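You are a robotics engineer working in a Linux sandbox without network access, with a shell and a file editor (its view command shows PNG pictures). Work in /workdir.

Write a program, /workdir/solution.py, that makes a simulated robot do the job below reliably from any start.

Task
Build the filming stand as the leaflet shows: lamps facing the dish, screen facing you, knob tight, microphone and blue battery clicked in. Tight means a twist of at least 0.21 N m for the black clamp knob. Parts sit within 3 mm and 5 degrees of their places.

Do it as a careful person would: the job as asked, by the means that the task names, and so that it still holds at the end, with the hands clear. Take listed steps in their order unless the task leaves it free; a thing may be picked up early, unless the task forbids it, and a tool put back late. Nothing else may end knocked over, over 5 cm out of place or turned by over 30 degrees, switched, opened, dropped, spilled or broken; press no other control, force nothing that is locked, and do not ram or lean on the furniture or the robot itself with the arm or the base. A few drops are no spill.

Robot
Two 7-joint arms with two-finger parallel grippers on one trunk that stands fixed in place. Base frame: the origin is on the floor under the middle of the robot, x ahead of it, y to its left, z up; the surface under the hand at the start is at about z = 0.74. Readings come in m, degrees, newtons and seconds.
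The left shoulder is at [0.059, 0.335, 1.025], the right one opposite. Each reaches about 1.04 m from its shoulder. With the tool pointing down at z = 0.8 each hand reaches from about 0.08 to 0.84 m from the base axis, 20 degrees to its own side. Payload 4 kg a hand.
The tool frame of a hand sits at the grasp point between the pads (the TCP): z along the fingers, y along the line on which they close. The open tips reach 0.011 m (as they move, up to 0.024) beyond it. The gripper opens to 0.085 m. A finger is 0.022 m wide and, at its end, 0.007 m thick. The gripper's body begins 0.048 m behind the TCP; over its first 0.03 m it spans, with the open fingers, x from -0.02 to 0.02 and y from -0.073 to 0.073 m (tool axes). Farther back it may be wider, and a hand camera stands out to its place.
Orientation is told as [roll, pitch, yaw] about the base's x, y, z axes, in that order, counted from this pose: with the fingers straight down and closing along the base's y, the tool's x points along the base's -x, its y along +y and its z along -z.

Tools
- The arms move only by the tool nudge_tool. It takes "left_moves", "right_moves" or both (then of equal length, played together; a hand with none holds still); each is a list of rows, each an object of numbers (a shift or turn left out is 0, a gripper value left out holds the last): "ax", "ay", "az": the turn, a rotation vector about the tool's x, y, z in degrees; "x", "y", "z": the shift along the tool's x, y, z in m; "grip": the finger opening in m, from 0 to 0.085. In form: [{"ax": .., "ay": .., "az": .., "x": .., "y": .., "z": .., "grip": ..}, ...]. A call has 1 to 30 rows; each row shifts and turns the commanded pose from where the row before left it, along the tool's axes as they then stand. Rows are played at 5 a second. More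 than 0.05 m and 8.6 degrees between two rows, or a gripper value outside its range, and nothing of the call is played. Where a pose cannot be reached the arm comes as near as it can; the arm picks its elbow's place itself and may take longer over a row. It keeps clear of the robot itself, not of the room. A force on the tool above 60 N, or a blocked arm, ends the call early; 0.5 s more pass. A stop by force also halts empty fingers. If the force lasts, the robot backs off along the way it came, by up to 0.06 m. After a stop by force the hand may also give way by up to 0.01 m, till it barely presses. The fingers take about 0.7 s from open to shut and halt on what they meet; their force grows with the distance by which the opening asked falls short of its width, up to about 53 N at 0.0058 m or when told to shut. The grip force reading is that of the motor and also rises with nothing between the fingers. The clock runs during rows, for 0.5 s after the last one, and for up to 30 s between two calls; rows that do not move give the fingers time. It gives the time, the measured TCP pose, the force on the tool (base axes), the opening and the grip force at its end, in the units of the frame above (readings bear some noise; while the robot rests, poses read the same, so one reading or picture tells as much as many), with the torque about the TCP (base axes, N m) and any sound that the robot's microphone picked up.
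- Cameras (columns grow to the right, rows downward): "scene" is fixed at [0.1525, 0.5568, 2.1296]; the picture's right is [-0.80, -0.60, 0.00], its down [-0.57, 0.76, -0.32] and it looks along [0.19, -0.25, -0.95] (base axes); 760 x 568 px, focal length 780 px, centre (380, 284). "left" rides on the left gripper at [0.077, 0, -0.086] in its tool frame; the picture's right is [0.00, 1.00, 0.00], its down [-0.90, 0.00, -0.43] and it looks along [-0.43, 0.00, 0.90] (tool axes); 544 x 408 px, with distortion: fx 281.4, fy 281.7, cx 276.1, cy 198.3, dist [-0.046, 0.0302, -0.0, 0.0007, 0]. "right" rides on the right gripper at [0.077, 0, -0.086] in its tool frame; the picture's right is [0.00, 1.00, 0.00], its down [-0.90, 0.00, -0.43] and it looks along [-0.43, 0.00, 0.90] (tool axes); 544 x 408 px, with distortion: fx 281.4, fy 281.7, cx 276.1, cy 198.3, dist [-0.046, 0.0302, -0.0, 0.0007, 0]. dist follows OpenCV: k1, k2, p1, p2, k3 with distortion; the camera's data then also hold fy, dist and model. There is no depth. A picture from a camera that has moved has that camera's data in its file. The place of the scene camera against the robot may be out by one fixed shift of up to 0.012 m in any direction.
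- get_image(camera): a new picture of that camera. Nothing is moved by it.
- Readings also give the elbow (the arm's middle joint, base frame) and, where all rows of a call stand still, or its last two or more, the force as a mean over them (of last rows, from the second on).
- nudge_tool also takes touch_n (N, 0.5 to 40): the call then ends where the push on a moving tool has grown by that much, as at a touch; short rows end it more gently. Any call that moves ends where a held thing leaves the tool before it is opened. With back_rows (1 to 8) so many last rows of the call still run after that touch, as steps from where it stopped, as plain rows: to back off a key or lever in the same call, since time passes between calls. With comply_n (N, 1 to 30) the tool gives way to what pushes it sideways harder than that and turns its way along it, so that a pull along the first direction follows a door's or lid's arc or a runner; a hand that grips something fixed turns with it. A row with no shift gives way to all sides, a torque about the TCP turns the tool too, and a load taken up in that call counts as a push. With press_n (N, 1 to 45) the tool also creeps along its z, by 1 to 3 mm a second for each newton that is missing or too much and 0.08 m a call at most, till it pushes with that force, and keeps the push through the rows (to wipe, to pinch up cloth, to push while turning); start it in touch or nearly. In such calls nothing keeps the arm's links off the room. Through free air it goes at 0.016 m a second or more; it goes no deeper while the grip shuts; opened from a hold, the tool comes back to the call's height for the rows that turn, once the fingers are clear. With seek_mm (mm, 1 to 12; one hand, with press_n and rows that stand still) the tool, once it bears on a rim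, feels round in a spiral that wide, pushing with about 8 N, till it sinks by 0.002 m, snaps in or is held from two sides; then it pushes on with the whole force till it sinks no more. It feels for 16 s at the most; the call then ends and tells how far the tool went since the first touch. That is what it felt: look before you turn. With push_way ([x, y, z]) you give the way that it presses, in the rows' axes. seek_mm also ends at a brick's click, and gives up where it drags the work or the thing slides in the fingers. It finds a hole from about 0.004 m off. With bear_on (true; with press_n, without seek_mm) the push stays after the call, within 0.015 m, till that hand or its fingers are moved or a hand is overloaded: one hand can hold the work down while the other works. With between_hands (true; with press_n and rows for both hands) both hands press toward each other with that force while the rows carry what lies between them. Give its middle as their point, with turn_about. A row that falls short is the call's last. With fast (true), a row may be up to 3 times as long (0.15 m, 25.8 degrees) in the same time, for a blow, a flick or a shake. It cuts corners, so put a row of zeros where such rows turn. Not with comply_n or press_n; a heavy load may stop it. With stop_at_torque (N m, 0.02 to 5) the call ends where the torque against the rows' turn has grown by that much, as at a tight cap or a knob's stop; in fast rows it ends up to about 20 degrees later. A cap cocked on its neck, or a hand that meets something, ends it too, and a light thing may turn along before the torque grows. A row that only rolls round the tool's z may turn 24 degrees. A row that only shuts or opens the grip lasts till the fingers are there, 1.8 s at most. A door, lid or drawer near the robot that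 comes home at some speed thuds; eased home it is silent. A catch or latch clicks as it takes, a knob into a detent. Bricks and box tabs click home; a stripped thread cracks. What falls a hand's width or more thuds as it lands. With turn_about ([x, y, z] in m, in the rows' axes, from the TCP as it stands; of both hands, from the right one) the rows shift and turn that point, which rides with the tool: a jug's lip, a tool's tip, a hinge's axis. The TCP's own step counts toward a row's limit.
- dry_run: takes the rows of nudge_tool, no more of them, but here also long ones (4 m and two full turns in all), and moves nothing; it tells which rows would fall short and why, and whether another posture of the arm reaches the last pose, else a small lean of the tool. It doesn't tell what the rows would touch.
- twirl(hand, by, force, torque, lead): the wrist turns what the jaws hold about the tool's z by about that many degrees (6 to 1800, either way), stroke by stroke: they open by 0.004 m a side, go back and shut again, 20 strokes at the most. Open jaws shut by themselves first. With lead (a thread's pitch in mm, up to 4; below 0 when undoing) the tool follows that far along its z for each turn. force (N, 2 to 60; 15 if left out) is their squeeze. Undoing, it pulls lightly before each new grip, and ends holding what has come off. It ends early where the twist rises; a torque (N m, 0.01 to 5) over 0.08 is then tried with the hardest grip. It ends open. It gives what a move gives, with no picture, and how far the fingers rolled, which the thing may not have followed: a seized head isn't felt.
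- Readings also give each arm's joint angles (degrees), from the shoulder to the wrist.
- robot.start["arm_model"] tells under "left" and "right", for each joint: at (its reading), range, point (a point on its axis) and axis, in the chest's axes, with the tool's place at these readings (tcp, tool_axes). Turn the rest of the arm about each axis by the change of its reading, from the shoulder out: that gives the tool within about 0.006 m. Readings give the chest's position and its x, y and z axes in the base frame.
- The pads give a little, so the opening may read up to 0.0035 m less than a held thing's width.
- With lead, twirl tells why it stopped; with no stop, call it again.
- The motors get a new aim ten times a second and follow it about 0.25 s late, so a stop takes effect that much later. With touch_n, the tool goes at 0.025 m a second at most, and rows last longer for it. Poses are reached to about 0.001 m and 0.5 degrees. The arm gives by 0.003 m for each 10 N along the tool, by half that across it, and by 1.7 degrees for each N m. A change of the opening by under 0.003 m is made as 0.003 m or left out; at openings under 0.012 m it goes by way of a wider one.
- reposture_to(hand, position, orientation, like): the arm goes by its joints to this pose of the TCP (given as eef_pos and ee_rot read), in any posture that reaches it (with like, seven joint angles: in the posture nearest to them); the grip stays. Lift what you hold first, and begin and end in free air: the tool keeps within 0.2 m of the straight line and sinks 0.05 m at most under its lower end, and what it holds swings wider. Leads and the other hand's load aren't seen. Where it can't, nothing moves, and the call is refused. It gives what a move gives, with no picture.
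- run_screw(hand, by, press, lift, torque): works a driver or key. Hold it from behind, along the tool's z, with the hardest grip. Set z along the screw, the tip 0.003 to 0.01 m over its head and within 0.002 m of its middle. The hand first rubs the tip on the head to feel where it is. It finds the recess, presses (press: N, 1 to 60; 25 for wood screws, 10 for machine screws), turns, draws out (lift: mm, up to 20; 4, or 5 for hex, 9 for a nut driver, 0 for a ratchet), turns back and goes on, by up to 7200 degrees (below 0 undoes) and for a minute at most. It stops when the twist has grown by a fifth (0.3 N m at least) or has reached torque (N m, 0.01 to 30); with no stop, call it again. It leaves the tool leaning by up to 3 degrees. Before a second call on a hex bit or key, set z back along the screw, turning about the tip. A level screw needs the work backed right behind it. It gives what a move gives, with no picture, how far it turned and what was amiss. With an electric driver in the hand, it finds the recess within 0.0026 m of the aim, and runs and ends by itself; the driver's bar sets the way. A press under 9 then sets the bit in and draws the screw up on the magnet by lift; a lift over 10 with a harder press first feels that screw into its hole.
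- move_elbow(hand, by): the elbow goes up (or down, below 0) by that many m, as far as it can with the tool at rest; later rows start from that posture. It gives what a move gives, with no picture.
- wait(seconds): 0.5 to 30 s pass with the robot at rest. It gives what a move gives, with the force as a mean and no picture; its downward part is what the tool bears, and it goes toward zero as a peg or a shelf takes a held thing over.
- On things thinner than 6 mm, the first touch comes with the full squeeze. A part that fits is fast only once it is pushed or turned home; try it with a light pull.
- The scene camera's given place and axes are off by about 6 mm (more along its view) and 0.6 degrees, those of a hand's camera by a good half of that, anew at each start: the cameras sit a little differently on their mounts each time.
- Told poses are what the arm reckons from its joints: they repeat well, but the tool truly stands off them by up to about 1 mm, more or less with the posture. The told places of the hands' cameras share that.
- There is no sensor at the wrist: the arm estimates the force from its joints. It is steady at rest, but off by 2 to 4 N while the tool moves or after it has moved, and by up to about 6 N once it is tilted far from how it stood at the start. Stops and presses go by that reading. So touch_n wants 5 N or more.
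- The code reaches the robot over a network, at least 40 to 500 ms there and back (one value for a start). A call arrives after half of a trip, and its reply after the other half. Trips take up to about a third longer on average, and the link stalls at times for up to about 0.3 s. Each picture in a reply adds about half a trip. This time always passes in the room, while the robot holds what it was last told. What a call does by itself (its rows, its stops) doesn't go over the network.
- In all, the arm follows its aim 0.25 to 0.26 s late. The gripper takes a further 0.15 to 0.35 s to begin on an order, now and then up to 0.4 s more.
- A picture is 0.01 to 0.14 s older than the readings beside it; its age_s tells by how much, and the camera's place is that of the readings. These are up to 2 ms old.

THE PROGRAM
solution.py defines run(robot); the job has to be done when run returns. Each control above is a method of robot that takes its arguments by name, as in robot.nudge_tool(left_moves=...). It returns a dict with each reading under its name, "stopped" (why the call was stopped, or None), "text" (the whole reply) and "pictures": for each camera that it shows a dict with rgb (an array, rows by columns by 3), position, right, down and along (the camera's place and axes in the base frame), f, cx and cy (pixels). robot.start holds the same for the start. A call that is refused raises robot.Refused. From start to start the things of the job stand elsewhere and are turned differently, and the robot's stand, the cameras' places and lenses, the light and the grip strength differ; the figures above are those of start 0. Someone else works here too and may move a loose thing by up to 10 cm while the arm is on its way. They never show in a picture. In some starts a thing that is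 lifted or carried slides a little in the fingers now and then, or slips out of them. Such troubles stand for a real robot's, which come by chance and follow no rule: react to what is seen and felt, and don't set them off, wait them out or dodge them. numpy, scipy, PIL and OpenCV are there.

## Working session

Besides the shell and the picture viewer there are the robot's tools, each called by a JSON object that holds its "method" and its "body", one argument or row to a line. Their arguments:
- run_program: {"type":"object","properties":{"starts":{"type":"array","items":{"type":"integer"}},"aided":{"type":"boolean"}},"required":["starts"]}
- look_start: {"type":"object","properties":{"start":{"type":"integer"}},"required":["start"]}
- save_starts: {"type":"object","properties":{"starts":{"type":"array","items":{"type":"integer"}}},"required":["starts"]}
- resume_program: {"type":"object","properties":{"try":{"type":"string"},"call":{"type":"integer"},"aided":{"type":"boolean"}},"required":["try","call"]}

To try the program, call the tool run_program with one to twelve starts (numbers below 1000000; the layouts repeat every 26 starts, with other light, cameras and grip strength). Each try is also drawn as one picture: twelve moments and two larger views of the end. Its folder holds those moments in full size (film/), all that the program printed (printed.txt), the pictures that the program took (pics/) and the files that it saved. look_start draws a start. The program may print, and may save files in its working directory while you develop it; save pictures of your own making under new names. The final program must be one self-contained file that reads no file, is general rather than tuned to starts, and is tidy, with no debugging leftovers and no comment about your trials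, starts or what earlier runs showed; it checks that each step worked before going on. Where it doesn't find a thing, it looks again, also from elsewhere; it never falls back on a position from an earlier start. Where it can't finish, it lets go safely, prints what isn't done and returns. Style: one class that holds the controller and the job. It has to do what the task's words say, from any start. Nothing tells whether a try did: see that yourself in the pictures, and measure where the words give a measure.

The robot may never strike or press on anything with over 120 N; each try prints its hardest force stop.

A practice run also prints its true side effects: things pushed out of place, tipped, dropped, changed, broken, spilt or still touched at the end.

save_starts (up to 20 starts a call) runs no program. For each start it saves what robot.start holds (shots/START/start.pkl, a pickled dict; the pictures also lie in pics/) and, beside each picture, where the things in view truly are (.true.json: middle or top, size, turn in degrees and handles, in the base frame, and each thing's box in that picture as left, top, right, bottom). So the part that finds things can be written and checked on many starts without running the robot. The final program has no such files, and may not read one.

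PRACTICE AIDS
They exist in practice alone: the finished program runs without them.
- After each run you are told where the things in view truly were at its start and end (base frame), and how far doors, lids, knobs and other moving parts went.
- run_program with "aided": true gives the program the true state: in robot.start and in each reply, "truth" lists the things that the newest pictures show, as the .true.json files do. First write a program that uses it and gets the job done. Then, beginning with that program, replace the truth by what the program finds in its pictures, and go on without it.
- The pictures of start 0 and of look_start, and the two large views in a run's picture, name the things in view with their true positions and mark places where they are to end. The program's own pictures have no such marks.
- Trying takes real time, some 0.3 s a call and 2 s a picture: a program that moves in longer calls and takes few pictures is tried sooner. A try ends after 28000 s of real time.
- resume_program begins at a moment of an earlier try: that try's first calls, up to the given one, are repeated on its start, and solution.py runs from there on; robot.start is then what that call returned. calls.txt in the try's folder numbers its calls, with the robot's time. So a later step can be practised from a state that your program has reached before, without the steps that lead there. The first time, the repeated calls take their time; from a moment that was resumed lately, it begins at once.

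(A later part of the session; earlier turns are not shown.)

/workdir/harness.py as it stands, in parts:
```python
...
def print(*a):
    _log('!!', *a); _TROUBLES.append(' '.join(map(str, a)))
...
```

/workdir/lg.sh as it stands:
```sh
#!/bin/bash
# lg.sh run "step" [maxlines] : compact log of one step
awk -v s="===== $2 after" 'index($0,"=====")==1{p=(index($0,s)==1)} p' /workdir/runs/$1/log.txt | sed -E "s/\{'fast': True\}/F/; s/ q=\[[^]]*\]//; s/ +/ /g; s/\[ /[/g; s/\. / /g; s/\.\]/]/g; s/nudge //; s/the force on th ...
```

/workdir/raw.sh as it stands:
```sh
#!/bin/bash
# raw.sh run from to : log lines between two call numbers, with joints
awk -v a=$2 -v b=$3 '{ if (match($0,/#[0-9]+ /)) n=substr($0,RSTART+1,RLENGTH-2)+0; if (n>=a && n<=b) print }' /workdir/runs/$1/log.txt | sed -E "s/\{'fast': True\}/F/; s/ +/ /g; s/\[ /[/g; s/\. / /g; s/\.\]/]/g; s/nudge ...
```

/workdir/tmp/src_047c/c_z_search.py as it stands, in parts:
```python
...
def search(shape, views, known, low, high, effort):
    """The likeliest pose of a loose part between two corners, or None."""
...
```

```bash
cd /workdir && W=190 ./raw.sh 048_start29 1028 1125 | sed -E 's/ q=\[[^]]*\]//' | grep -v "see_stand_base"
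```

```text
 #1028 r n=6 p=[515.1 78.8 988 ] r=[2 -0 -91] F=[-7.8 -4.8 39.8] w=10.1 g=42 
 #1029 r n=9 p=[515.9 78.6 988.3] r=[1 -0 -91] F=[-4.3 -3.6 25.8] w=10.1 g=42 
 < press_in cpu=0.1 True
#1030 r n=2 p=[516.8 77.8 989.3] r=[1 -0 -91] F=[-0.1 0.5 0.6] w=31.9 g=0 
#1031 r n=3 p=[516.3 77.8 1008.7] r=[1 -1 -91] F=[-0.7 -0.2 0.6] w=31.9 g=0 
#1032 r n=2 p=[517.3 77.9 1029.2] r=[1 -1 -91] F=[0 -0.8 0.3] w=31.9 g=0 
> see_seated right blue battery@[516.7 78.8 936.9][1 0.6 -90.7] blue battery
 #1033 r n=2 p=[517.2 78.2 1029.5] r=[1 -1 -91] F=[0 -0.7 0.2] w=84.8 g=0 
 ~ 1034_279_see_stand_camera d=[-2.4 -0.1 -0 ][0.3 -0.8 -0.2] due=348 e=0.78 c=0.81
 ~ 1034_280_seated_bluebattery d=[0.5 0.2 6.4][-0.7 -2.2 -0.1] due=88 e=0.59 c=0.95
< see_seated cpu=0.3 0.0064
> push_home blue battery@[517.5 76.3 938.2][0 -3 -90.5] blue battery
 #1035 r n=2 p=[517.1 78.2 1029.5] r=[1 -1 -91] F=[0 -0.8 0.2] w=0.0 g=30 
 #1036 r n=3 F p=[518.1 78.1 1022 ] r=[-0 0 -90] F=[0.7 -0.1 0.8] w=0.0 g=30 
 #1037 r n=2 p=[517.3 77.6 1006.1] r=[0 0 -91] F=[-0.8 -1.2 0 ] w=0.0 g=31 
 #1038 r n=6 {t10} p=[516.5 78.3 995.8] r=[0 0 -90] F=[-0.5 0 2.5] w=0.0 g=30 STOP stopped in row 6 (right hand): touch; the commanded pose now lies on the row's line
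 #1039 r n=6 p=[516.3 78.3 995.5] r=[0 0 -90] F=[-1.7 0.3 8 ] w=0.0 g=32 
 #1040 r n=6 p=[516.3 79.1 995.4] r=[0 0 -90] F=[-3.6 -0.4 14.4] w=0.0 g=32 
 #1041 r n=6 p=[516 79.5 995 ] r=[0 0 -90] F=[-5.7 -1.2 22.3] w=0.0 g=31 
 #1042 r n=6 p=[515.6 79.7 994.5] r=[1 0 -90] F=[-6.7 -2 28.7] w=0.0 g=32 
 #1043 r n=7 p=[515.2 79.8 994.1] r=[1 0 -90] F=[-7.7 -2.8 35.4] w=0.0 g=32 
 #1044 r n=6 p=[515.1 79.9 994.1] r=[1 0 -90] F=[-10 -4.3 41.1] w=0.0 g=32 
 #1045 r n=9 p=[515.7 79.8 994.5] r=[1 0 -90] F=[-5.6 -3.3 26.4] w=0.0 g=32 
 #1046 r n=5 p=[517.6 78.5 1018.6] r=[0 -0 -90] F=[0 0 0.2] w=0.0 g=30 
 #1047 r n=3 p=[515.4 79.5 1040.2] r=[0 0 -90] F=[-0.2 1.4 -0.1] w=0.0 g=31 
< push_home cpu=0.1 (right 0.0045)
> see_seated right blue battery@[517.5 76.3 938.2][0 -3 -90.5] blue battery
 #1048 r n=2 p=[515.4 79.5 1039.9] r=[0 0 -90] F=[-0.3 1.4 -0.1] w=85.3 g=0 
 ~ 1049_282_see_stand_camera d=[-0.1 0.2 -0 ][-0 0.3 -0 ] due=360 e=0.72 c=0.78
 ~ 1049_283_seated_bluebattery d=[-0.1 -0.4 5.8][-2.6 0.3 -0.1] due=83 e=0.71 c=0.97
< see_seated cpu=0.3 0.0058
!! blue battery: the blue battery is not home
> free_hand left
> free_hand right
#1050 r n=10 F p=[411.1 -458.3 1069.2] r=[0 0 -90] F=[-1 -0.1 -0.1] w=85.3 g=0 
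> find_base_again
 #1051 l n=9 F p=[539.3 135.3 999.4] r=[12 5 165] F=[-2 -2 -0.1] w=85.3 g=0 
 #1053 l n=3 F p=[539 135.6 998.4] r=[12 5 165] F=[-1.1 -1 -1.3] w=85.3 g=0 
 #1055 l n=3 F p=[539.1 134.5 999.8] r=[12 5 165] F=[-0.9 0 -0.1] w=85.3 g=0 
 ~ 1056_284_find_base_again_base d=[-0.2 -0.3 -0 ][0 0 -0] due=2297 e=0.43 c=0.87
 ~ 1056_285_find_base_again_base d=[-0.1 -0.2 -1.2][-0.2 -0.4 0 ] due=2196 e=0.47 c=0.86
 ~ 1056_286_find_base_again_base d=[1.4 1.1 -0 ][0 -0 0.2] due=2143 e=0.17 c=0.69
 ~ 1056_287_find_base_again_base d=[5.1 -0.2 -1.2][0.5 -0.3 -0.3] due=2041 e=0.34 c=0.72
 ~ 1056_288_see_trays_greytray d=[0.3 -0.1 0 ][-0 -0 -0] due=2885 e=0.65 c=0.79
 ~ 1056_289_see_trays_beigetray d=[-0.7 -1 0 ][0 0 0.1] due=834 e=0.65 c=0.97
> plan_transfer blue battery@[517.2 76.8 937.6][-1.9 -0.2 -90.5]
< plan_transfer cpu=0.1 plan(cost=1.6 left grasp([-0 0 50.1][180 0 180] w=10 c=0.8) second=None)
> reach_round left blue battery@[517.2 76.8 937.6][-1.9 -0.2 -90.5] grasp([-0 0 50.1][180 0 180] w=10 c=0.8)
 #1057 l n=9 F p=[518.1 77.4 1017.1] r=[-2 0 -91] F=[0.3 -0.8 -1.4] w=85.3 g=0 
 #1058 move_ l n=0 {'by': 0.3} p=[518.3 77.4 1017.6] r=[-2 0 -91] F=[0.7 -1.5 -1.7] w=85.3 g=0 : row 1
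 ~ 1059_290_reach_round_bluebattery d=[-0.3 0.3 0 ][-0 0 -0] due=91 e=0.76 c=0.97
 #1060 l n=3 p=[518.9 77.6 1017.4] r=[-2 -0 -91] F=[0.4 -1 -0.6] w=32.3 g=0 
 #1061 l n=8 {t8} p=[519.3 77.2 988.2] r=[-2 -0 -91] F=[-0.9 -1.5 -0.9] w=32.3 g=0 
#1062 l n=2 p=[519.1 77.2 988.2] r=[-2 -0 -91] F=[-0.7 -1.5 -0.5] w=10.1 g=42 
#1063 l n=4 p=[519.5 76.7 996.6] r=[-2 -0 -91] F=[-0.9 -2.2 -1.5] w=10.1 g=42 
#1064 l n=3 p=[518.8 76.4 1018.1] r=[-2 -0 -91] F=[-1.9 0.2 -1.4] w=10.1 g=42 
#1065 l n=3 p=[553.4 77.3 1017.6] r=[-2 -0 -91] F=[-1.5 0.1 -3.4] w=10.1 g=42 
> insert left blue battery [517.4 76.9 931.8][0.6 -0.5 -90.4]
 > line_up left blue battery [517.4 76.9 931.8][0.6 -0.5 -90.4]
 #1066 l n=8 p=[516.9 46.7 1016.9] r=[1 -0 -90] F=[-1 -1.1 -0.6] w=10.1 g=42 
 ~ 1067_292_see_stand_camera d=[-1 0.6 0 ][-0 -0.2 -0.3] due=483 e=0.26 c=0.44
 ~ 1067_293_see_held_bluebattery d=[0.1 0 0 ][0 0.3 -0 ] due=138 e=0.46 c=0.47
 #1068 l n=3 p=[516.4 78.4 1017 ] r=[1 -1 -91] F=[0 -1.5 -2.5] w=10.1 g=42 
 #1069 l n=3 {t8} p=[516.9 77.6 1006.8] r=[1 -1 -90] F=[0.6 -1.5 -0.2] w=10.1 g=41 
 ~ 1070_295_see_stand_camera d=[6.2 -2.9 -0 ][-0.6 1.7 0.2] due=328 e=0.46 c=0.86
 > look_across left blue battery
 #1071 r n=9 F p=[420.9 16.7 1033.6] r=[24 35 -120] F=[-1.4 0.4 -2.1] w=85.3 g=0 
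 #1073 r n=9 F p=[409.9 -458.1 1071.6] r=[0 -0 -90] F=[0 -0.5 0.8] w=85.3 g=0 
 ~ 1073_296_look_across_camera d=[-1 -2.1 -0.1][0 -0 0] due=380 e=0.12 c=0.49
 < look_across cpu=0.2 (.)
 ~ 1073_297_see_held_bluebattery d=[-0.5 -0.1 -0 ][-0 0.3 0 ] due=222 e=0.43 c=0.37
 #1074 l n=2 p=[515.3 68.5 1006.8] r=[0 1 -90] F=[-0.4 -0.8 -1 ] w=10.1 g=42 
 < line_up cpu=1.1 [515 69.2 982.5][180 -0.7 89.8]
 > press_in left blue battery [515 69.2 982.5][180 -0.7 89.8] [0 -0.02 1 ] 0.0000
 #1075 l n=7 {t6} p=[514.9 68.1 1006.3] r=[-0 1 -90] F=[-2 -0.9 -1 ] w=10.1 g=42 STOP stopped in row 3 (left hand): touch; the commanded pose now lies on the row'
 #1076 l n=1 {'press_n': 10, 'seek_mm': 3, 'push_way': [0.01, 0.0, 1.0]} p=[517.7 69.1 1005.5] r=[0 0 -91] F=[-3.7 1 7.3] w=10.1 g=42 the left tool went since the
 < press_in cpu=0.0 False
 #1077 l n=3 p=[517.4 69.6 1015.2] r=[-0 1 -90] F=[-0.7 -1.1 -2.2] w=10.1 g=42 
 #1078 l n=2 p=[518.3 68.5 1020.5] r=[0 0 -91] F=[0.4 -0.7 -2.3] w=10.1 g=42 
 > line_up left blue battery [517.4 76.9 931.8][0.6 -0.5 -90.4]
 #1079 l n=5 p=[515.9 46.7 1021.7] r=[1 -1 -90] F=[-1.6 -1 -2.2] w=10.1 g=42 
 ~ 1080_299_see_stand_camera d=[-0.1 -0.2 0 ][0 0.5 -0.6] due=525 e=0.27 c=0.45
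 ~ 1080_300_see_held_bluebattery d=[0.5 0 0.1][0 -0.2 -0.1] due=134 e=0.49 c=0.49
 #1081 l n=3 p=[515.4 68.6 1022 ] r=[-0 1 -90] F=[0.6 -1.9 -2.9] w=10.1 g=42 
 #1082 l n=4 {t8} p=[515.3 69.2 1006.5] r=[-0 1 -90] F=[-1 -1 0.3] w=10.1 g=42 
 ~ 1083_302_see_stand_camera d=[5.8 -0.1 0.1][1.2 0.6 0.8] due=298 e=0.46 c=0.89
 > look_across left blue battery
 #1084 r n=9 F p=[420.7 9.8 1032.2] r=[25 35 -120] F=[-0.8 0.9 -2.3] w=85.3 g=0 
 #1086 r n=9 F p=[408.9 -458.4 1071.3] r=[0 -0 -90] F=[-1.3 0.8 -0.1] w=85.3 g=0 
 ~ 1086_303_look_across_camera d=[0.6 -0.6 -0 ][0 0 0] due=315 e=0.19 c=0.60
 < look_across cpu=0.2 (.)
 ~ 1086_304_see_held_bluebattery d=[-0.5 0.1 -0 ][0 0.8 -0 ] due=217 e=0.43 c=0.37
 #1087 l n=2 p=[513 61.8 1007.2] r=[1 1 -89] F=[2 -1.5 -3.1] w=10.1 g=42 
 < line_up cpu=1.1 [513.4 62.6 982.4][178.9 -0.7 90.7]
 > press_in left blue battery [513.4 62.6 982.4][178.9 -0.7 90.7] [-0.02 -0.03 1 ] 0.0000
 #1088 l n=7 {t6} p=[513.1 61.5 1006.4] r=[1 1 -89] F=[1.3 -0.4 -0.3] w=10.1 g=42 STOP stopped in row 3 (left hand): touch; the commanded pose now lies on the row'
 #1089 l n=1 {'press_n': 10, 'seek_mm': 3, 'push_way': [0.02, 0.0, 1.0]} p=[515.5 62.2 1006.1] r=[1 1 -90] F=[-4.4 1.1 5.1] w=10.1 g=42 the left tool went since th
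 < press_in cpu=0.0 False
 #1090 l n=3 p=[515.5 61.9 1016.2] r=[1 1 -90] F=[-1.2 -1.7 -0.9] w=10.1 g=42 
 #1091 l n=2 p=[516.4 62.5 1021.2] r=[1 1 -90] F=[-0.6 -0.6 -2 ] w=10.1 g=42 
 > line_up left blue battery [517.4 76.9 931.8][0.6 -0.5 -90.4]
 #1092 l n=7 p=[515.4 47.5 1021.4] r=[1 -1 -90] F=[-0.2 -0.1 -2.2] w=10.1 g=42 
 ~ 1093_306_see_stand_camera d=[1.4 0.6 0 ][-0 -0.2 -0.7] due=507 e=0.28 c=0.49
 ~ 1093_307_see_held_bluebattery d=[0.4 0 -0 ][0 -0.6 -0 ] due=138 e=0.49 c=0.48
 #1094 l n=2 p=[512.9 61.5 1021.9] r=[1 1 -89] F=[-1.3 0.9 -2.6] w=10.1 g=42 
 #1095 l n=4 {t8} p=[512.8 61.9 1007 ] r=[1 1 -89] F=[-0.1 -0.2 -1.3] w=10.1 g=42 
 ~ 1096_309_see_stand_camera d=[6 -1.2 0.3][0.9 2.2 0.5] due=303 e=0.50 c=0.94
 > look_across left blue battery
 #1097 r n=9 F p=[418.2 1.8 1032 ] r=[25 35 -120] F=[-0.5 0 -1.5] w=85.3 g=0 
 #1099 r n=9 F p=[407.9 -458 1071.3] r=[0 -0 -90] F=[-0.1 -0.5 0.2] w=85.3 g=0 
 ~ 1099_310_look_across_camera d=[1.8 -5.8 0.4][-0 0 0.1] due=439 e=0.22 c=0.53
 < look_across cpu=0.2 (.)
 ~ 1099_311_see_held_bluebattery d=[-0.6 0 0.2][0 0.3 -0 ] due=225 e=0.44 c=0.39
 #1100 l n=2 p=[510.2 52.8 1007.1] r=[2 4 -89] F=[0.6 2.7 1.2] w=10.1 g=42 
 < line_up cpu=1.0 [510.9 53.4 982.1][177.9 -3.2 91.2]
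 > press_in left blue battery [510.9 53.4 982.1][177.9 -3.2 91.2] [-0.04 -0.07 1 ] 0.0000
 #1101 l n=7 {t6} p=[510.5 52.9 1007 ] r=[2 4 -89] F=[1.7 3.3 -0.4] w=10.1 g=42 STOP stopped in row 3 (left hand): touch; the commanded pose now lies on the row's 
 #1102 l n=1 {'press_n': 10, 'seek_mm': 3, 'push_way': [0.0, -0.01, 1.0]} p=[513.9 53.5 1006.8] r=[2 3 -90] F=[-1.4 3 8.1] w=10.1 g=42 the left tool went since the
 < press_in cpu=0.0 False
 #1103 l n=3 p=[513.7 54.2 1017.5] r=[2 3 -89] F=[0.4 -0.8 -0.9] w=10.1 g=42 
 #1104 l n=2 p=[513.9 53.4 1021.5] r=[2 3 -90] F=[2.3 -0.7 -1.5] w=10.1 g=42 
!! blue battery: the blue battery does not go into its seat
> free_hand right
> free_hand left
 #1105 l n=2 p=[513.7 53.6 1031.7] r=[2 3 -90] F=[-3.1 -2.6 -5.7] w=10.1 g=42 
 > put_down left [564.9 -153.6 749.6][0 -0 -90.2]
 #1106 l n=14 p=[565.3 -153.2 860.1] r=[-0 -1 -90] F=[-0.3 -1.4 -0.5] w=10.1 g=42 
 #1107 l n=22 {t6} p=[565.3 -153.4 834.2] r=[-0 -1 -90] F=[-0.6 0 -0.4] w=10.1 g=42 STOP stopped in row 10 (left hand): touch; the commanded pose now lies on the 
 #1108 l n=2 p=[565.3 -153.4 834.2] r=[-0 -1 -90] F=[-0.4 -0.1 -0.7] w=31.5 g=0 
 #1109 l n=4 p=[565.6 -153.1 884.7] r=[-0 -1 -90] F=[-1.1 -0.2 0.7] w=31.5 g=0 
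#1110 l n=16 F p=[411.6 602.5 1069.5] r=[0 0 90] F=[0.9 -1.2 -0.6] w=31.5 g=0 
#1111 move_ l n=0 {'by': 0.3} p=[411.6 602.2 1069.5] r=[0 0 90] F=[-0.4 0 -0.6] w=31.5 g=0 : row 1
> find_again blue battery@[565.3 -153.5 783.7][0 0.1 -90 ]
 #1112 r n=8 F p=[580.8 -137.4 976.8] r=[-0 -10 -135] F=[-1 -0.3 0 ] w=85.3 g=0 
 #1114 r n=4 F p=[473.7 -137.4 957.1] r=[25 5 -120] F=[-0.1 -1 -0.8] w=85.3 g=0 
 #1116 r n=5 F p=[500.9 -251.2 942.1] r=[25 20 -75] F=[-0.4 1.6 -1.8] w=85.3 g=0 
 #1118 r n=4 F p=[588.2 -300.3 915.6] r=[25 35 -45] F=[-2.7 1.7 -0.5] w=85.3 g=0 
 #1119 move_ r n=0 {'by': 0.3} p=[588.1 -300 916 ] r=[25 35 -45] F=[-2.7 2 -0.2] w=85.3 g=0 : row 1
 ~ 1120_312_see_trays_greytray d=[-0.1 -0.7 0 ][-0 0 0.2] due=401 e=0.73 c=0.68
 ~ 1120_313_see_trays_beigetray d=[0.4 -1 -0 ][-0 0 -0.1] due=8547 e=0.67 c=0.92
 > find_in blue battery@[565.3 -153.5 783.7][0 0.1 -90 ] [4] [0.43 -0.35] [0.77 0.05]
 < find_in cpu=1.3 found([569.6 -154.3 783.6][-9.3 -0.9 89.7] due=590 e=0.57 c=0.74 lead=0.16)
< find_again cpu=3.0 None
> plan_transfer blue battery@[564.4 -154.7 783.2][0.5 -0 -90.4]
< plan_transfer cpu=0.1 plan(cost=1.5 right grasp([-0 0 50.1][180 0 180] w=10 c=0.8) second=None)
> reach_round right blue battery@[564.4 -154.7 783.2][0.5 -0 -90.4] grasp([-0 0 50.1][180 0 180] w=10 c=0.8)
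 #1121 r n=6 F p=[563.5 -155.1 862.8] r=[1 -0 -90] F=[-0.9 0.2 0.5] w=85.3 g=0 
 ~ 1122_314_reach_round_bluebattery d=[0.5 0 0.1][-0 -0.2 0.2] due=118 e=0.66 c=0.87
 #1123 r n=3 p=[564 -155.9 862.9] r=[0 -0 -90] F=[-0.9 -0.5 -0.2] w=31.9 g=0 
 #1124 r n=8 {t8} p=[565 -155.2 833.1] r=[1 -0 -90] F=[-2.3 0 0.5] w=31.9 g=0 
#1125 r n=2 p=[565 -155.1 833.5] r=[1 -0 -90] F=[-2.2 0 0.5] w=10.1 g=42 
```

```bash
cd /workdir && cat > tmp/ck.py <<'E'
import re,glob,sys
import numpy as np
for d in sorted(sum([glob.glob(f'/workdir/runs/{p}_*') for p in sys.argv[1:]],[])):
    try: L=open(d+'/log.txt').read().split('\n')
    except: continue
    for i,l in enumerate(L):
        m=re.search(r'> press_in (\w+) (blue battery) \[([^]]*)\]',l)
        if m:
            T=np.array(m.group(3).split(),float);out=[]
            for k in L[i+1:i+14]:
                if '< press_in' in k: break
                p=re.search(r' p=\[([^]]*)\].*F=\[([^]]*)\]',k)
                if not p: continue
                P=np.array(p.group(1).split(),float)-T;F=np.array(p.group(2).split(),float)
                tag='T' if 'touch_n' in k else 'S' if 'seek' in k else ''
                out.append(f"{tag}{P[2]:.1f}"+(f"({np.hypot(*P[:2]):.1f})" if tag=='S' else '')+f"/{F[2]:.0f}"+('*' if 'click' in k or 'snap' in k else ''))
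            print(d[14:],m.group(1)[0],' '.join(out))
E
python tmp/ck.py 044 045 048
```

```text
044_start154 l T13.7/2 S8.4(0.4)/6 T6.5/1 6.2/9 6.1/18 5.4/24 4.3/31 0.4/35* 0.8/20
044_start155 l T1.8/4 1.6/11 1.3/18 1.1/26 0.9/32 0.5/40 -0.3/44 0.2/25
044_start155 r T12.0/-1 T10.1/-3 6.6/1 6.4/10 5.0/19 -0.1/23* 0.5/15
044_start156 l T13.1/0 S7.0(1.4)/2 T6.6/1 6.3/10 5.7/17 4.7/24 0.5/26* 0.8/15
044_start158 l T1.4/1 1.0/8 0.9/17 0.5/26 0.2/32 -0.1/41 -0.4/46 0.0/26
044_start158 r T12.5/-2 S5.9(1.7)/5 T5.4/15 5.1/16 5.0/19 4.5/23 3.4/29 -0.4/34* -0.1/22
044_start160 l T11.2/-3 T6.8/-1 6.5/6 5.6/15 0.9/18* 1.2/11
044_start162 l T12.6/1 S7.0(1.1)/2 T6.0/1 5.7/8 5.4/15 4.3/21 0.0/26* 0.4/17
044_start167 l T2.2/2 T1.9/8 1.7/14 1.5/18 1.2/26 0.8/33 0.5/40 0.3/45 0.8/25
044_start167 r T11.9/-3 T8.1/-2 7.8/5 6.9/12 1.7/14* 1.9/10
044_start169 l T2.2/2 T1.9/8 1.7/11 1.2/18 0.9/26 0.7/33 0.5/39 0.4/44 0.9/26
044_start169 r T12.0/2 S6.5(0.8)/10 T6.5/5 6.3/8 6.0/16 5.3/22 1.0/24* 1.3/16
044_start171 l T1.6/1 1.2/9 0.4/18 0.2/24 -0.1/34 -0.3/41 -0.6/46 0.2/25
044_start171 r T14.2/-1 S8.1(1.5)/8 T7.6/2 7.3/7 7.0/16 6.4/22 5.6/29 1.3/31* 1.7/20
044_start173 l T14.2/1 S7.9(0.4)/1 T7.3/0 7.1/8 6.7/15 5.4/23 4.5/30 0.3/32* 0.6/20
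044_start176 l T2.6/2 T2.2/10 1.9/14 1.8/20 1.6/26 1.3/33 1.1/42 0.8/48 1.4/25
044_start176 r T13.9/-2 S12.1(2.4)/4 T8.6/0 8.3/6 7.8/12 6.7/20 5.5/26 0.6/30* 1.2/20
044_start178 l T12.8/-1 S7.1(1.8)/-1 T6.5/-0 6.2/9 5.6/17 4.5/22 0.1/26* 0.4/15
045_start183 r T1.2/7 1.1/11 0.7/18 0.4/24 -0.1/30 -0.3/38 -0.7/42 -0.2/28
045_start183 r T13.4/0 S8.2(0.9)/2 T8.0/2 7.6/9 7.2/16 6.3/21 1.7/24* 1.9/17
045_start185 l T1.5/2 1.1/8 0.8/14 0.3/24 0.1/33 -0.2/40 -0.4/45 0.3/25
045_start185 r T18.7/2 S11.2(0.9)/1 T6.2/1 6.0/7 5.7/14 4.8/21 3.7/28 0.0/30* 0.2/21
045_start187 r T1.9/-1
045_start187 r T13.5/1 S7.8(1.8)/2 T7.4/2 7.0/8 6.6/15 5.6/21 4.5/28 0.3/31* 0.6/20
045_start189 l T14.7/2 S7.7(0.3)/2 T7.4/1 7.2/9 6.6/16 5.7/23 4.8/30 0.4/33* 0.8/21
045_start190 l T1.6/2 1.3/8 1.1/16 0.8/23 0.2/31 -0.2/39 -0.4/43 0.1/26
045_start190 r T13.4/1 S6.7(1.2)/9 T6.9/3 6.5/9 6.4/16 5.0/24 1.3/26* 1.6/16
045_start191 l T1.3/2 1.0/7 0.6/16 0.3/22 0.3/30 -0.2/38 -0.5/41 0.1/27
045_start191 r T13.7/1 S8.3(2.2)/3 T7.7/3 7.5/9 7.2/14 6.2/19 5.1/27 1.5/30* 1.8/21
045_start192 l T14.5/0 S12.2(2.1)/7 T7.3/2 6.9/6 6.7/16 5.9/25 5.2/30 0.5/31* 0.9/20
045_start194 l T13.0/2 S11.7(1.7)/9 T6.6/4 6.5/9 6.1/17 5.3/24 4.7/30 0.0/32* 0.4/20
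045_start196 l T12.3/-1 S6.7(1.7)/1 T6.3/2 5.9/10 5.5/17 4.1/23 -0.1/26* 0.2/15
045_start201 r T13.3/2 S11.7(1.5)/8 T6.7/2 6.7/9 6.4/16 6.0/21 4.9/30 4.0/34 2.6/39 3.2/25
045_start203 l T3.2/-2 T2.7/6 2.2/10 2.0/18 1.7/24 1.3/32 0.7/39 -0.8/42 -0.2/25
045_start203 r T15.2/-0 S13.1(1.5)/8 T8.0/2 7.8/8 7.5/15 6.9/23 5.9/30 4.9/38 0.9/37* 1.3/22
045_start205 l T13.3/1 S7.4(0.6)/10 T6.7/3 6.5/8 6.3/15 6.0/23 5.0/30 0.4/30* 0.6/19
048_start157 r T0.5/4 0.3/9 0.3/16 0.0/23 -0.7/30 -1.3/38 -1.7/43 -1.1/27
048_start157 r T16.6/-1 S11.5(0.8)/-1 T10.8/0 10.4/9 10.0/15 9.4/21 8.2/30 4.0/31* 4.2/20
048_start161 r T3.0/-1
048_start161 r T11.9/-3 T7.2/-1 6.9/7 6.2/13 5.1/20 0.6/24* 0.9/16
048_start167 l T1.8/3 1.5/9 1.3/18 1.1/24 0.5/33 0.1/39 -0.1/44 0.9/26
048_start167 r T12.2/-3 S6.3(2.7)/5 T6.7/-3 5.9/6 5.6/12 1.5/16* 1.7/11
048_start179 l T12.3/2 S7.4(1.7)/3 T6.9/2 6.6/9 6.1/15 5.3/21 0.5/24* 0.7/16
048_start29 l T19.0/1 S1.6(1.8)/7 1.5/12 1.3/19 1.1/25 0.9/33 0.3/39 -0.2/45 0.5/27
048_start29 r T14.7/1 S13.3(3.0)/11 T8.7/2 8.4/8 8.2/15 7.9/23 6.6/29 5.2/34 4.8/40 5.1/26
048_start29 l T23.8/-1 S23.0(2.7)/7
048_start29 l T24.0/-0 S23.7(2.1)/5
048_start29 l T24.9/-0 S24.7(3.0)/8
048_start29 r T34.5/0 S25.1(4.7)/0
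048_start29 r T34.6/1 S34.4(2.8)/6
048_start29 r T35.1/1 S34.6(2.2)/5
048_start29 r T34.9/0 S34.2(4.3)/7
048_start29 l T21.8/-1 S20.8(5.6)/6
048_start29 l T21.4/0 S21.0(5.9)/7
048_start29 l T21.2/0 S20.8(5.0)/8
048_start33 l T12.2/1 S6.6(0.9)/9 T6.2/3 6.0/10 5.7/17 4.5/23 3.9/30 -0.4/32* -0.1/20
048_start55 l T18.0/1 S5.0(4.1)/-0 T3.8/8 3.5/12 2.8/17 0.4/21 -0.2/30 -1.3/37 -1.7/42 -1.4/24
048_start55 r T14.1/-1 S9.1(3.2)/1 T7.5/11 7.0/14 6.4/18 5.6/22 1.5/25* 1.7/17
048_start62 l T12.9/0 S6.5(1.0)/6 T6.3/1 6.1/8 5.6/15 4.8/23 0.7/26* 1.0/17
048_start70 l T2.1/0 T2.0/6 1.8/12 1.5/16 1.1/24 0.3/31 -0.3/39 -0.4/44 0.2/25
048_start70 r T14.8/1 S9.5(1.1)/2 T9.0/3 8.8/8 8.4/16 7.5/22 6.5/28 5.3/35 1.1/34* 1.4/22
```

```bash
cd /workdir && cat tmp/sim.py | head -80; cat tmp/sim3.py; grep -n "def box_gaps" -A28 src/a_geometry.py; sed -i 's/(blue battery) /(blue battery|microphone) /' tmp/ck.py; sed -i "s/print(d\[14:\],m.group(1)\[0\]/print(d[14:],m.group(2)[:3],m.group(1)[0]/" tmp/ck.py; python tmp/ck.py 044 045 048 | grep " mic "; grep -n "'base'" -A6 src/b_parts.py | head -20
```

```text
"""kinematic dry run of the job from survey checkpoints: python tmp/sim.py run..."""
from dev import *
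import traceback
def stub(shape,t,*a,**k): return Record(pose=t,edges=.7,colours=.8,due=900,evidence=500,moved=0,lead=1)
import dev;dev.refitted=stub
class Dry(StandBuilder):
    def __init__(s,st): vars(s).update(vars(st));s.clicked=False;[setattr(p,'jammed',False) for p in s.parts];s.want=0;s.clock=0;s.notes=[];s.calls=0
    def call(s,control,**k):
        s.calls+=1;s.clicked=True;s.readings['stopped']=None;s.readings['heard']='click'
        if control=='twirl': s.readings['stopped']='torque asked';s.readings[k['hand']+'_width']=.047
        if control=='reposture_to':
            h=k['hand'];T=pose(tool_rotation(*k['orientation'][::-1]),k['position']);q=np.array(k['like'],float)
            for _ in range(20): q,_=joint_step(s.arms[h],q,T)
            s.readings[h+'_joint angles']=q;s.set_tool(h,T);s.notes.append('REPOSTURE');s.clock+=8
        if control=='move_elbow':
            h=k['hand'];q=s.joints(h);T=s.tools[h]
            for _ in range(30):
                q=q-np.array([0,0,np.clip(q[2],-3,3),0,0,0,0])
                for _ in range(2): q,_=joint_step(s.arms[h],q,T)
            s.readings[h+'_joint angles']=q;s.clock+=2
        for h in HANDS:
            rows=k.get(h+'_moves',[]);T=s.tools[h];q=s.joints(h);s.clock+=len(rows)*.2+.4
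            for w in rows:
                T=T@pose(Rotation.from_rotvec(np.radians([w.get(a,0) for a in('ax','ay','az')])).as_matrix(),[w.get(a,0) for a in'xyz'])
                for _ in range(5): q,e=joint_step(s.arms[h],q,T)
                if e>.004 or (q<s.arms[h].limits[0]).any() or (q>s.arms[h].limits[1]).any(): s.notes.append('SHORT'+h[0]+('e' if e>.004 else 'q%d'%np.argmax((q<s.arms[h].limits[0])|(q>s.arms[h].limits[1])))+':'+next(fr.name for fr in traceback.extract_stack()[::-1] if fr.name not in ('call','play','play_together','travel')))
                if 'grip' in w: s.readings[h+'_width']=max(w['grip'],s.want);s.readings[h+'_grasp_force']=40*(s.want>0)
            s.readings[h+'_joint angles']=q;s.set_tool(h,T)
        return s.readings
    def shut_on(s,hand,kind,grasp):
        s.want=grasp.width;super().shut_on(hand,kind,grasp);s.want=0
    def carry_base(s,plan,weigh):
        s.notes.append('to '+show(plan.way[-1]));super().carry_base(plan,False)
    def look(s,hand): return Record(camera=s.tools[hand]@MOUNT)
    def look_across(s,hand,step):
        v=super().look_across(hand,step);m=apply(s.seat_of(step),step.depth*EZ)
        s.notes.append('x%d'%angle_between(v[0].camera[:3,3]-m,(s.tools[hand]@MOUNT)[:3,3]-m) if v else 'NOVIEW');return v
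    def see_seated(s,hand,part,step):
        part.pose=nearest_alike(part.shape,s.seat_of(step),part.pose);part.doubtful=False;return 0
    def find_base_again(s): s.built['base'].doubtful=False
    def find_again(s,part):
        if part.pose is None: raise RuntimeError('missing')
        part.doubtful=False
    def put_down(s,hand,goal):
        part=s.held[hand];s.travel(hand,cleared(s.body(hand),goal@part.grasp.pose,joined(s.scenery(part))));s.shift_to(hand,goal@part.grasp.pose);s.let_go(hand);s.rise(hand,.05);s.notes.append('aside '+part.kind)
    def fetch(s,part,plan):
        g=plan.second or plan.grasp;tilt=lambda t:int(angle_between(t[:3,2],-EZ))
        s.notes.append(f"{plan.hand[0]}{'>' if plan.second else ''}{plan.cost:.0f}{' EDGE' if g.shut else ''}");return super().fetch(part,plan)
    def check_stand(s): pass
    def finish_part(s,part,step,height):
        if step.kind=='blue battery' and not part.keyed:
            part.pose, part.keyed, part.jammed = s.seat_of(step) @ pose(turn(EX, 180), 2 * part.shape.middle), True, True;raise RuntimeError('flip')
        super().finish_part(part,step,height)
    def persist(s,name,action,kind=None):
        t=time.time();s.notes=[]
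        try: super().persist(name,action,kind)
        finally: s.out.append(f"{''.join(w[:3] for w in name.split())}[{'%ds '%(time.time()-t) if time.time()-t>15 else ''}{' '.join(dict.fromkeys(s.notes))}]")
if __name__=='__main__':
  for r in sys.argv[1:]:
    b=Dry(state(r));b.find_everything=lambda:None;b.out=[];print('==',r)
    for p in b.parts:
        if p.pose is None:
            c=([t['centre'] for t in truths(int(r.split('start')[-1])) if t['kind']==p.kind]+[(0.6,-0.45,0.76)])[0];p.pose=pose(position=np.array(c)-p.shape.middle);p.doubtful=False
    try: b.run()
    except Exception: print(traceback.format_exc()[-400:])
    print(' '.join(o for o in b.out if any(w in o for w in ('SHORT','NOVIEW','REPO','aside','blubat'))),f'clock {b.clock:.0f} calls {b.calls}',flush=True)
import sys; sys.path.insert(0,'/workdir')
from sim import *
import re,warnings; warnings.filterwarnings('ignore')
X=[];GAP=[];BE=[];N=[]
_call=Dry.call
def call(s,control,**k):
    out=_call(s,control,**k)
    for h in HANDS:
        if h+'_moves' in k:
            P=forward(s.arms[h],s.joints(h)[None])[1][0];o=P[5]-P[1]
            GAP.append(np.linalg.norm(np.maximum(np.abs(P[3,:2]-(-0.11,0))-0.045,0)));BE.append(np.degrees(np.arctan2(-SIDE[h]*o[1],o[0])))
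    return out
Dry.call=call
for r in sys.argv[1:]:
    b=Dry(state(r));b.find_everything=lambda:None;b.out=[]
    for p in b.parts:
        if p.pose is None:
            c=([t['centre'] for t in truths(int(r.split('start')[-1])) if t['kind']==p.kind]+[(0.6,-0.45,0.76)])[0];p.pose=pose(position=np.array(c)-p.shape.middle);p.doubtful=False
    try: b.run()
    except Exception: print(traceback.format_exc()[-400:])
    s=' '.join(b.out);X+=map(int,re.findall(r'\bx(\d+)',s));N.append([s.count(w) for w in ('SHORT','NOVIEW','REPO','aside','>')]);print('==',r,N[-1],f'clock {b.clock:.0f}',[o for o in b.out if 'SHORT' in o or 'NOVIEW' in o or any(int(x)<27 for x in re.findall(r'\bx(\d+)',o))],flush=True)
GAP,BE=np.array(GAP),np.array(BE)
print('SUM short,noview,repo,aside,pass',np.sum(N,0),'x',np.percentile(X,[0,2,5,10,25,50]),'gap',[(x,int((GAP<x).sum())) for x in (.1,.13,.16,.2)],'bearing',[(x,int((BE>x).sum())) for x in (55,60,65,70)])
395:def box_gaps(moving, frames, fixed, beyond=0.03):
396-    """Least gap between a set of boxes, put at each of the frames, and a fixed set (below 0: overlap)."""
397-    frames = np.reshape(frames, (-1, 4, 4))
398-    gaps = np.full(len(frames), beyond)
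399-    if not len(fixed.poses) or not len(moving.poses):
400-        return gaps
401-    reach, everything = np.linalg.norm(moving.halves, axis=1), fixed
402-    spans = np.einsum('nij,nj->ni', np.abs(fixed.poses[:, :3, :3]), fixed.halves)
403-    for first in range(0, len(frames), 100):
404-        poses = frames[first:first + 100, None] @ moving.poses
405-        centres, extent = poses[..., :3, 3].reshape(-1, 3), np.tile(reach + beyond, len(poses))[:, None]
406-        about = ((everything.poses[:, :3, 3] + spans > (centres - extent).min(0))
407-                 & (everything.poses[:, :3, 3] - spans < (centres + extent).max(0))).all(1)
408-        if not about.any():
409-            continue
410-        fixed = Record(poses=everything.poses[about], halves=everything.halves[about])
411-        local = (centres[None] - fixed.poses[:, None, :3, 3]) @ fixed.poses[:, :3, :3]
412-        apart = np.linalg.norm(np.maximum(np.abs(local) - fixed.halves[:, None], 0), axis=-1)
413-        j, f, i = np.nonzero(apart.reshape(len(apart), len(poses), -1) < reach + beyond)
414-        offset = local.reshape(len(apart), len(poses), -1, 3)[j, f, i]
415-        r = np.swapaxes(fixed.poses[j, :3, :3], 1, 2) @ poses[f, i, :3, :3]
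416-        a, b, size = fixed.halves[j], moving.halves[i], np.abs(r)
417-        along_fixed = np.abs(offset) - a - np.einsum('nij,nj->ni', size, b)
418-        along_moving = np.abs(np.einsum('nij,ni->nj', r, offset)) - b - np.einsum('nij,ni->nj', size, a)
419-        gap = np.maximum(along_fixed, along_moving).max(1, initial=-1)
420-        near = np.nonzero(gap < beyond)[0]
421-        offset, r, a, b, size, gap = offset[near], r[near], a[near], b[near], size[near], gap[near]
422-        for p, q in itertools.product(range(3), repeat=2):
423-            p1, p2, q1, q2 = (p + 1) % 3, (p + 2) % 3, (q + 1) % 3, (q + 2) % 3
044_start154 mic r T0.9/3 0.6/5 0.3/10 0.0/14 -0.3/19 -1.4/21* -1.4/18
044_start155 mic l T1.9/5 1.7/9 1.3/15 1.1/21 0.7/28 -0.4/34* -0.4/24
044_start156 mic l T2.1/-1 T1.8/4 1.6/9 0.5/15* 0.6/10
044_start158 mic l T2.0/4 T1.5/10 0.5/12* 0.5/10
044_start160 mic l T1.0/2 0.5/8 -0.5/10* -0.5/7
044_start162 mic l T0.2/6 0.0/9 -0.3/14 -0.5/20 -1.2/26 -2.1/32* -2.1/23
044_start167 mic r T1.6/3 1.3/6 1.0/9 -0.1/13* -0.1/11
044_start169 mic r T1.0/4 0.8/7 0.4/11 0.1/14 -1.1/20* -1.1/17
044_start171 mic l T15.2/1 S1.7(3.8)/2 1.5/8 0.4/13* 0.4/9
044_start173 mic r T1.8/3 1.4/7 1.0/11 0.5/17 0.1/24 -1.3/30* -1.2/22
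044_start176 mic r T1.2/-0 0.6/4 0.4/9 0.0/15 -1.4/22* -1.4/16
044_start178 mic r T0.4/3 -0.1/7 -0.3/11 -0.7/16 -1.7/20* -1.7/16
045_start183 mic r T1.4/3 1.2/6 0.6/12 0.3/16 -0.7/22* -0.6/18
045_start185 mic r T1.5/6 1.3/9 1.1/12 0.7/17 -0.4/22* -0.4/18
045_start187 mic l T0.9/4 0.5/8 0.0/14 -1.0/20* -0.9/14
045_start189 mic r T1.4/6 1.3/8 0.8/13 -0.2/18* -0.2/15
045_start190 mic l T1.8/3 1.6/8 1.5/14 0.6/19* 0.6/14
045_start191 mic l T2.9/1 T2.4/6 2.3/10 2.0/14 1.6/18 0.8/26* 0.9/18
045_start192 mic r T1.8/2 1.4/7 1.2/11 1.0/17 0.4/24 -0.7/31* -0.6/23
045_start194 mic r T14.0/2 S0.9(2.2)/3 0.6/6 0.5/11 0.1/15 -1.5/23* -1.4/18
045_start196 mic l T1.6/2 1.5/6 1.1/9 0.8/15 -0.7/21* -0.6/16
045_start201 mic r T1.6/1 1.2/6 1.0/10 0.6/16 -0.9/20* -0.9/16
045_start203 mic r T1.7/3 1.3/7 1.0/12 0.6/19 -0.7/24* -0.7/19
045_start205 mic r T15.4/1 S2.4(2.4)/0 T1.7/4 1.6/7 1.3/11 1.2/17 0.1/20* 0.2/17
048_start157 mic l T0.9/2 0.7/7 0.4/12 -0.5/18* -0.4/14
048_start161 mic r T1.8/3 1.4/7 1.5/11 1.1/17 -0.1/22* -0.1/17
048_start167 mic r T1.0/2 0.7/5 0.2/9 -1.0/13* -0.9/11
048_start179 mic r T2.0/7 1.7/9 1.0/13 0.0/18* 0.1/14
048_start29 mic r T1.9/2 1.6/5 1.1/10 0.6/15 -0.2/21* -0.2/17
048_start33 mic r T1.4/2 0.9/6 0.6/10 -0.5/15* -0.5/13
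048_start55 mic r T2.2/1 T1.9/6 1.2/8 1.1/12 0.7/17 -0.6/22* -0.5/18
048_start62 mic r T0.6/6 0.2/10 0.0/14 -1.3/19* -1.2/14
048_start70 mic r T0.8/6 0.5/9 0.5/11 -0.7/13* -0.6/12
048_start73 mic r T2.1/6 T1.9/10 1.8/13 1.4/16 0.4/21* 0.4/16
29:    'base': board('slate', 244, 200, 13.8, [
30-        (0, 70, 20.5, 20.5, 4.85, 65), (0, 26, 111.2, 5, 3.8, 29), (-78, 72, 61.2, 9.9, 3.8, 35),
31-        (78, 72, 57.1, 20.9, 3.8, 35), (-100, -30, 15, 15, 4.75, 40), (100, -30, 15, 15, 4.75, 40)],
32-        [lathe([(26, 15), (26, 19), (22.45, 19), (22.45, 15)], y=-30)]),
33-    'grey tray': board('grey', 317.7, 317.7, 10, [
34-        (-105, 115, 22, 22, 4.8, 35), (-20, 115, 16.2, 16.2, 4.8, 30), (40, 115, 16.2, 16.2, 4.8, 30),
35-        (115, 115, 58, 22.2, 4.8, 22), (-75, 35, 112, 6, 4.8, 21), (80, 35, 62.2, 11.4, 4.8, 25)]),
--
78:SHAPES['base'].handles = some(SHAPES['base'].handles, [1, 5, 6])  # it is moved by its square sockets
```

```bash
cd /workdir && ls -d runs/*_start29 runs/*_start201; python tmp/ck.py 03 04 02 2>/dev/null | head -0; python tmp/ck.py 02? 03? 04? | grep " blu " | grep -oE "[0-9.-]+/[0-9]+ [0-9.-]+/[0-9]+\*" | awk -F'[/ *]' '{print $4}' | sort -n | uniq -c | awk '{printf "%s:%s ", $2, $1}'; echo; W=170 ./lg.sh 045_start201 'blue battery' 200 | grep -A32 "> press_in" | grep -v "~"; grep -h -A18 "> push_home blue" runs/04*/log.txt | grep "< push_home" | grep -oE "[-0-9.]+\)" | tr -d ')' | sort -n | tr '\n' ' '
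```

```text
runs/012_start29
runs/013_start29
runs/045_start201
runs/047_start29
runs/048_start29
14:1 16:1 17:2 18:2 23:3 24:5 25:2 26:7 27:3 29:2 30:5 31:6 32:7 33:1 34:5 35:1 37:2 
 > press_in right blue battery [480.5 88.2 982.7][-179.8 16.9 179.6] [0 0 1] 0.0000
 #556 r n=7 {t6} p=[480.4 88.3 996 ] r=[0 -17 0] F=[0.7 0.5 1.7] w=24.2 g=42 STOP stopped in row 6 (right hand): touch; the commanded pose now lies on the row's line, as 
 #557 r n=1 {'press_n': 10, 'seek_mm': 3, 'push_way': [0.29, 0.01, 0.96]} p=[480.8 86.7 994.4] r=[0 -17 -1] F=[-1.1 2.4 7.8] w=24.2 g=41 the right tool went since the fir
 #558 r n=4 {t11} p=[480.5 86.3 989.4] r=[0 -17 0] F=[0.9 0.6 2.4] w=24.2 g=42 STOP stopped in row 4 (right hand): touch; the commanded pose now lies on the row's line, a
 #559 r n=6 p=[480.9 85.4 989.4] r=[0 -17 0] F=[-1.1 0.3 8.6] w=24.2 g=42 
 #560 r n=6 p=[480.7 85.8 989.1] r=[0 -17 0] F=[-4.6 0.2 16.5] w=24.2 g=42 
 #561 r n=6 p=[480.6 86.7 988.7] r=[0 -17 0] F=[-5.4 0.8 21.4] w=24.2 g=42 
 #562 r n=6 p=[480.5 87.7 987.6] r=[0 -18 0] F=[-6.5 -1.4 29.5] w=24.2 g=42 
 #563 r n=6 p=[480.7 88.3 986.7] r=[1 -18 0] F=[-7.2 -1.5 33.7] w=24.2 g=42 
 #564 r n=6 p=[480.6 88.6 985.3] r=[1 -18 0] F=[-8.2 -3.5 38.8] w=24.2 g=42 
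 #565 r n=9 p=[481.2 88.4 985.9] r=[1 -18 0] F=[-3.3 0.7 25.4] w=24.2 g=42 
 < press_in cpu=0.1 True
#566 r n=2 p=[481.8 87.5 986.7] r=[1 -18 0] F=[0.2 0.4 1.5] w=45.6 g=0 
#567 r n=3 p=[482.4 85.8 1007.9] r=[0 -17 0] F=[0.5 0.3 1.9] w=45.6 g=0 
#568 r n=2 p=[481.6 87.9 1026.5] r=[1 -18 0] F=[0.3 0.1 0.6] w=45.6 g=0 
> see_seated right blue battery@[491.3 89.7 935.9][-1.3 -1.2 90 ] blue battery
 #569 r n=2 p=[481.5 87.9 1026.5] r=[1 -18 0] F=[0.3 0.2 0.6] w=85.0 g=0 
< see_seated cpu=0.3 0.0061
> push_home blue battery@[490.2 87.9 938.7][0.1 0.6 -90.3] blue battery
 #571 r n=2 p=[481.5 87.9 1026.6] r=[1 -18 0] F=[0.5 0.1 0.6] w=0.0 g=34 
 #572 r n=4 F p=[490.3 87 1021.9] r=[0 0 0] F=[1.1 0.6 1.5] w=0.0 g=34 
 #573 r n=2 p=[490 87 1006.5] r=[0 0 0] F=[0.4 0.2 0.9] w=0.0 g=34 
 #574 r n=6 {t10} p=[490 88.2 996.2] r=[0 0 0] F=[0.5 -1.1 3 ] w=0.0 g=33 STOP stopped in row 6 (right hand): touch; the commanded pose now lies on the row's line, as far
 #575 r n=6 p=[489.7 88.9 995.8] r=[0 0 0] F=[-1.3 -1.7 8.6] w=0.0 g=34 
 #576 r n=6 p=[489.7 89.2 995.6] r=[0 0 0] F=[-3.4 -2.6 15.2] w=0.0 g=32 
 #577 r n=6 p=[489.4 89.5 995.2] r=[0 -1 0] F=[-4.3 -3.4 21.8] w=0.0 g=32 
 #578 r n=7 p=[489 89.5 994.8] r=[1 -1 0] F=[-6.2 -3.4 29.7] w=0.0 g=32 
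 #579 r n=6 p=[488.7 90.1 994.3] r=[1 -1 0] F=[-7.5 -4.1 35.9] w=0.0 g=32 
 #580 r n=6 p=[488.7 90.5 990.2] r=[1 -1 0] F=[-7.4 -3.1 36.2] w=0.0 g=32 heard: snap
 #581 r n=8 p=[489.3 90.1 990.7] r=[0 -1 0] F=[-6.2 -1.6 24.9] w=0.0 g=32 
-0.0010 -0.0004 -0.0002 -0.0001 -0.0001 0.0001 0.0001 0.0001 0.0002 0.0003 0.0003 0.0004 0.0005 0.0007 0.0007 0.0007 0.0007 0.0008 0.0009 0.0009 0.0014 0.0020 0.0045 
```

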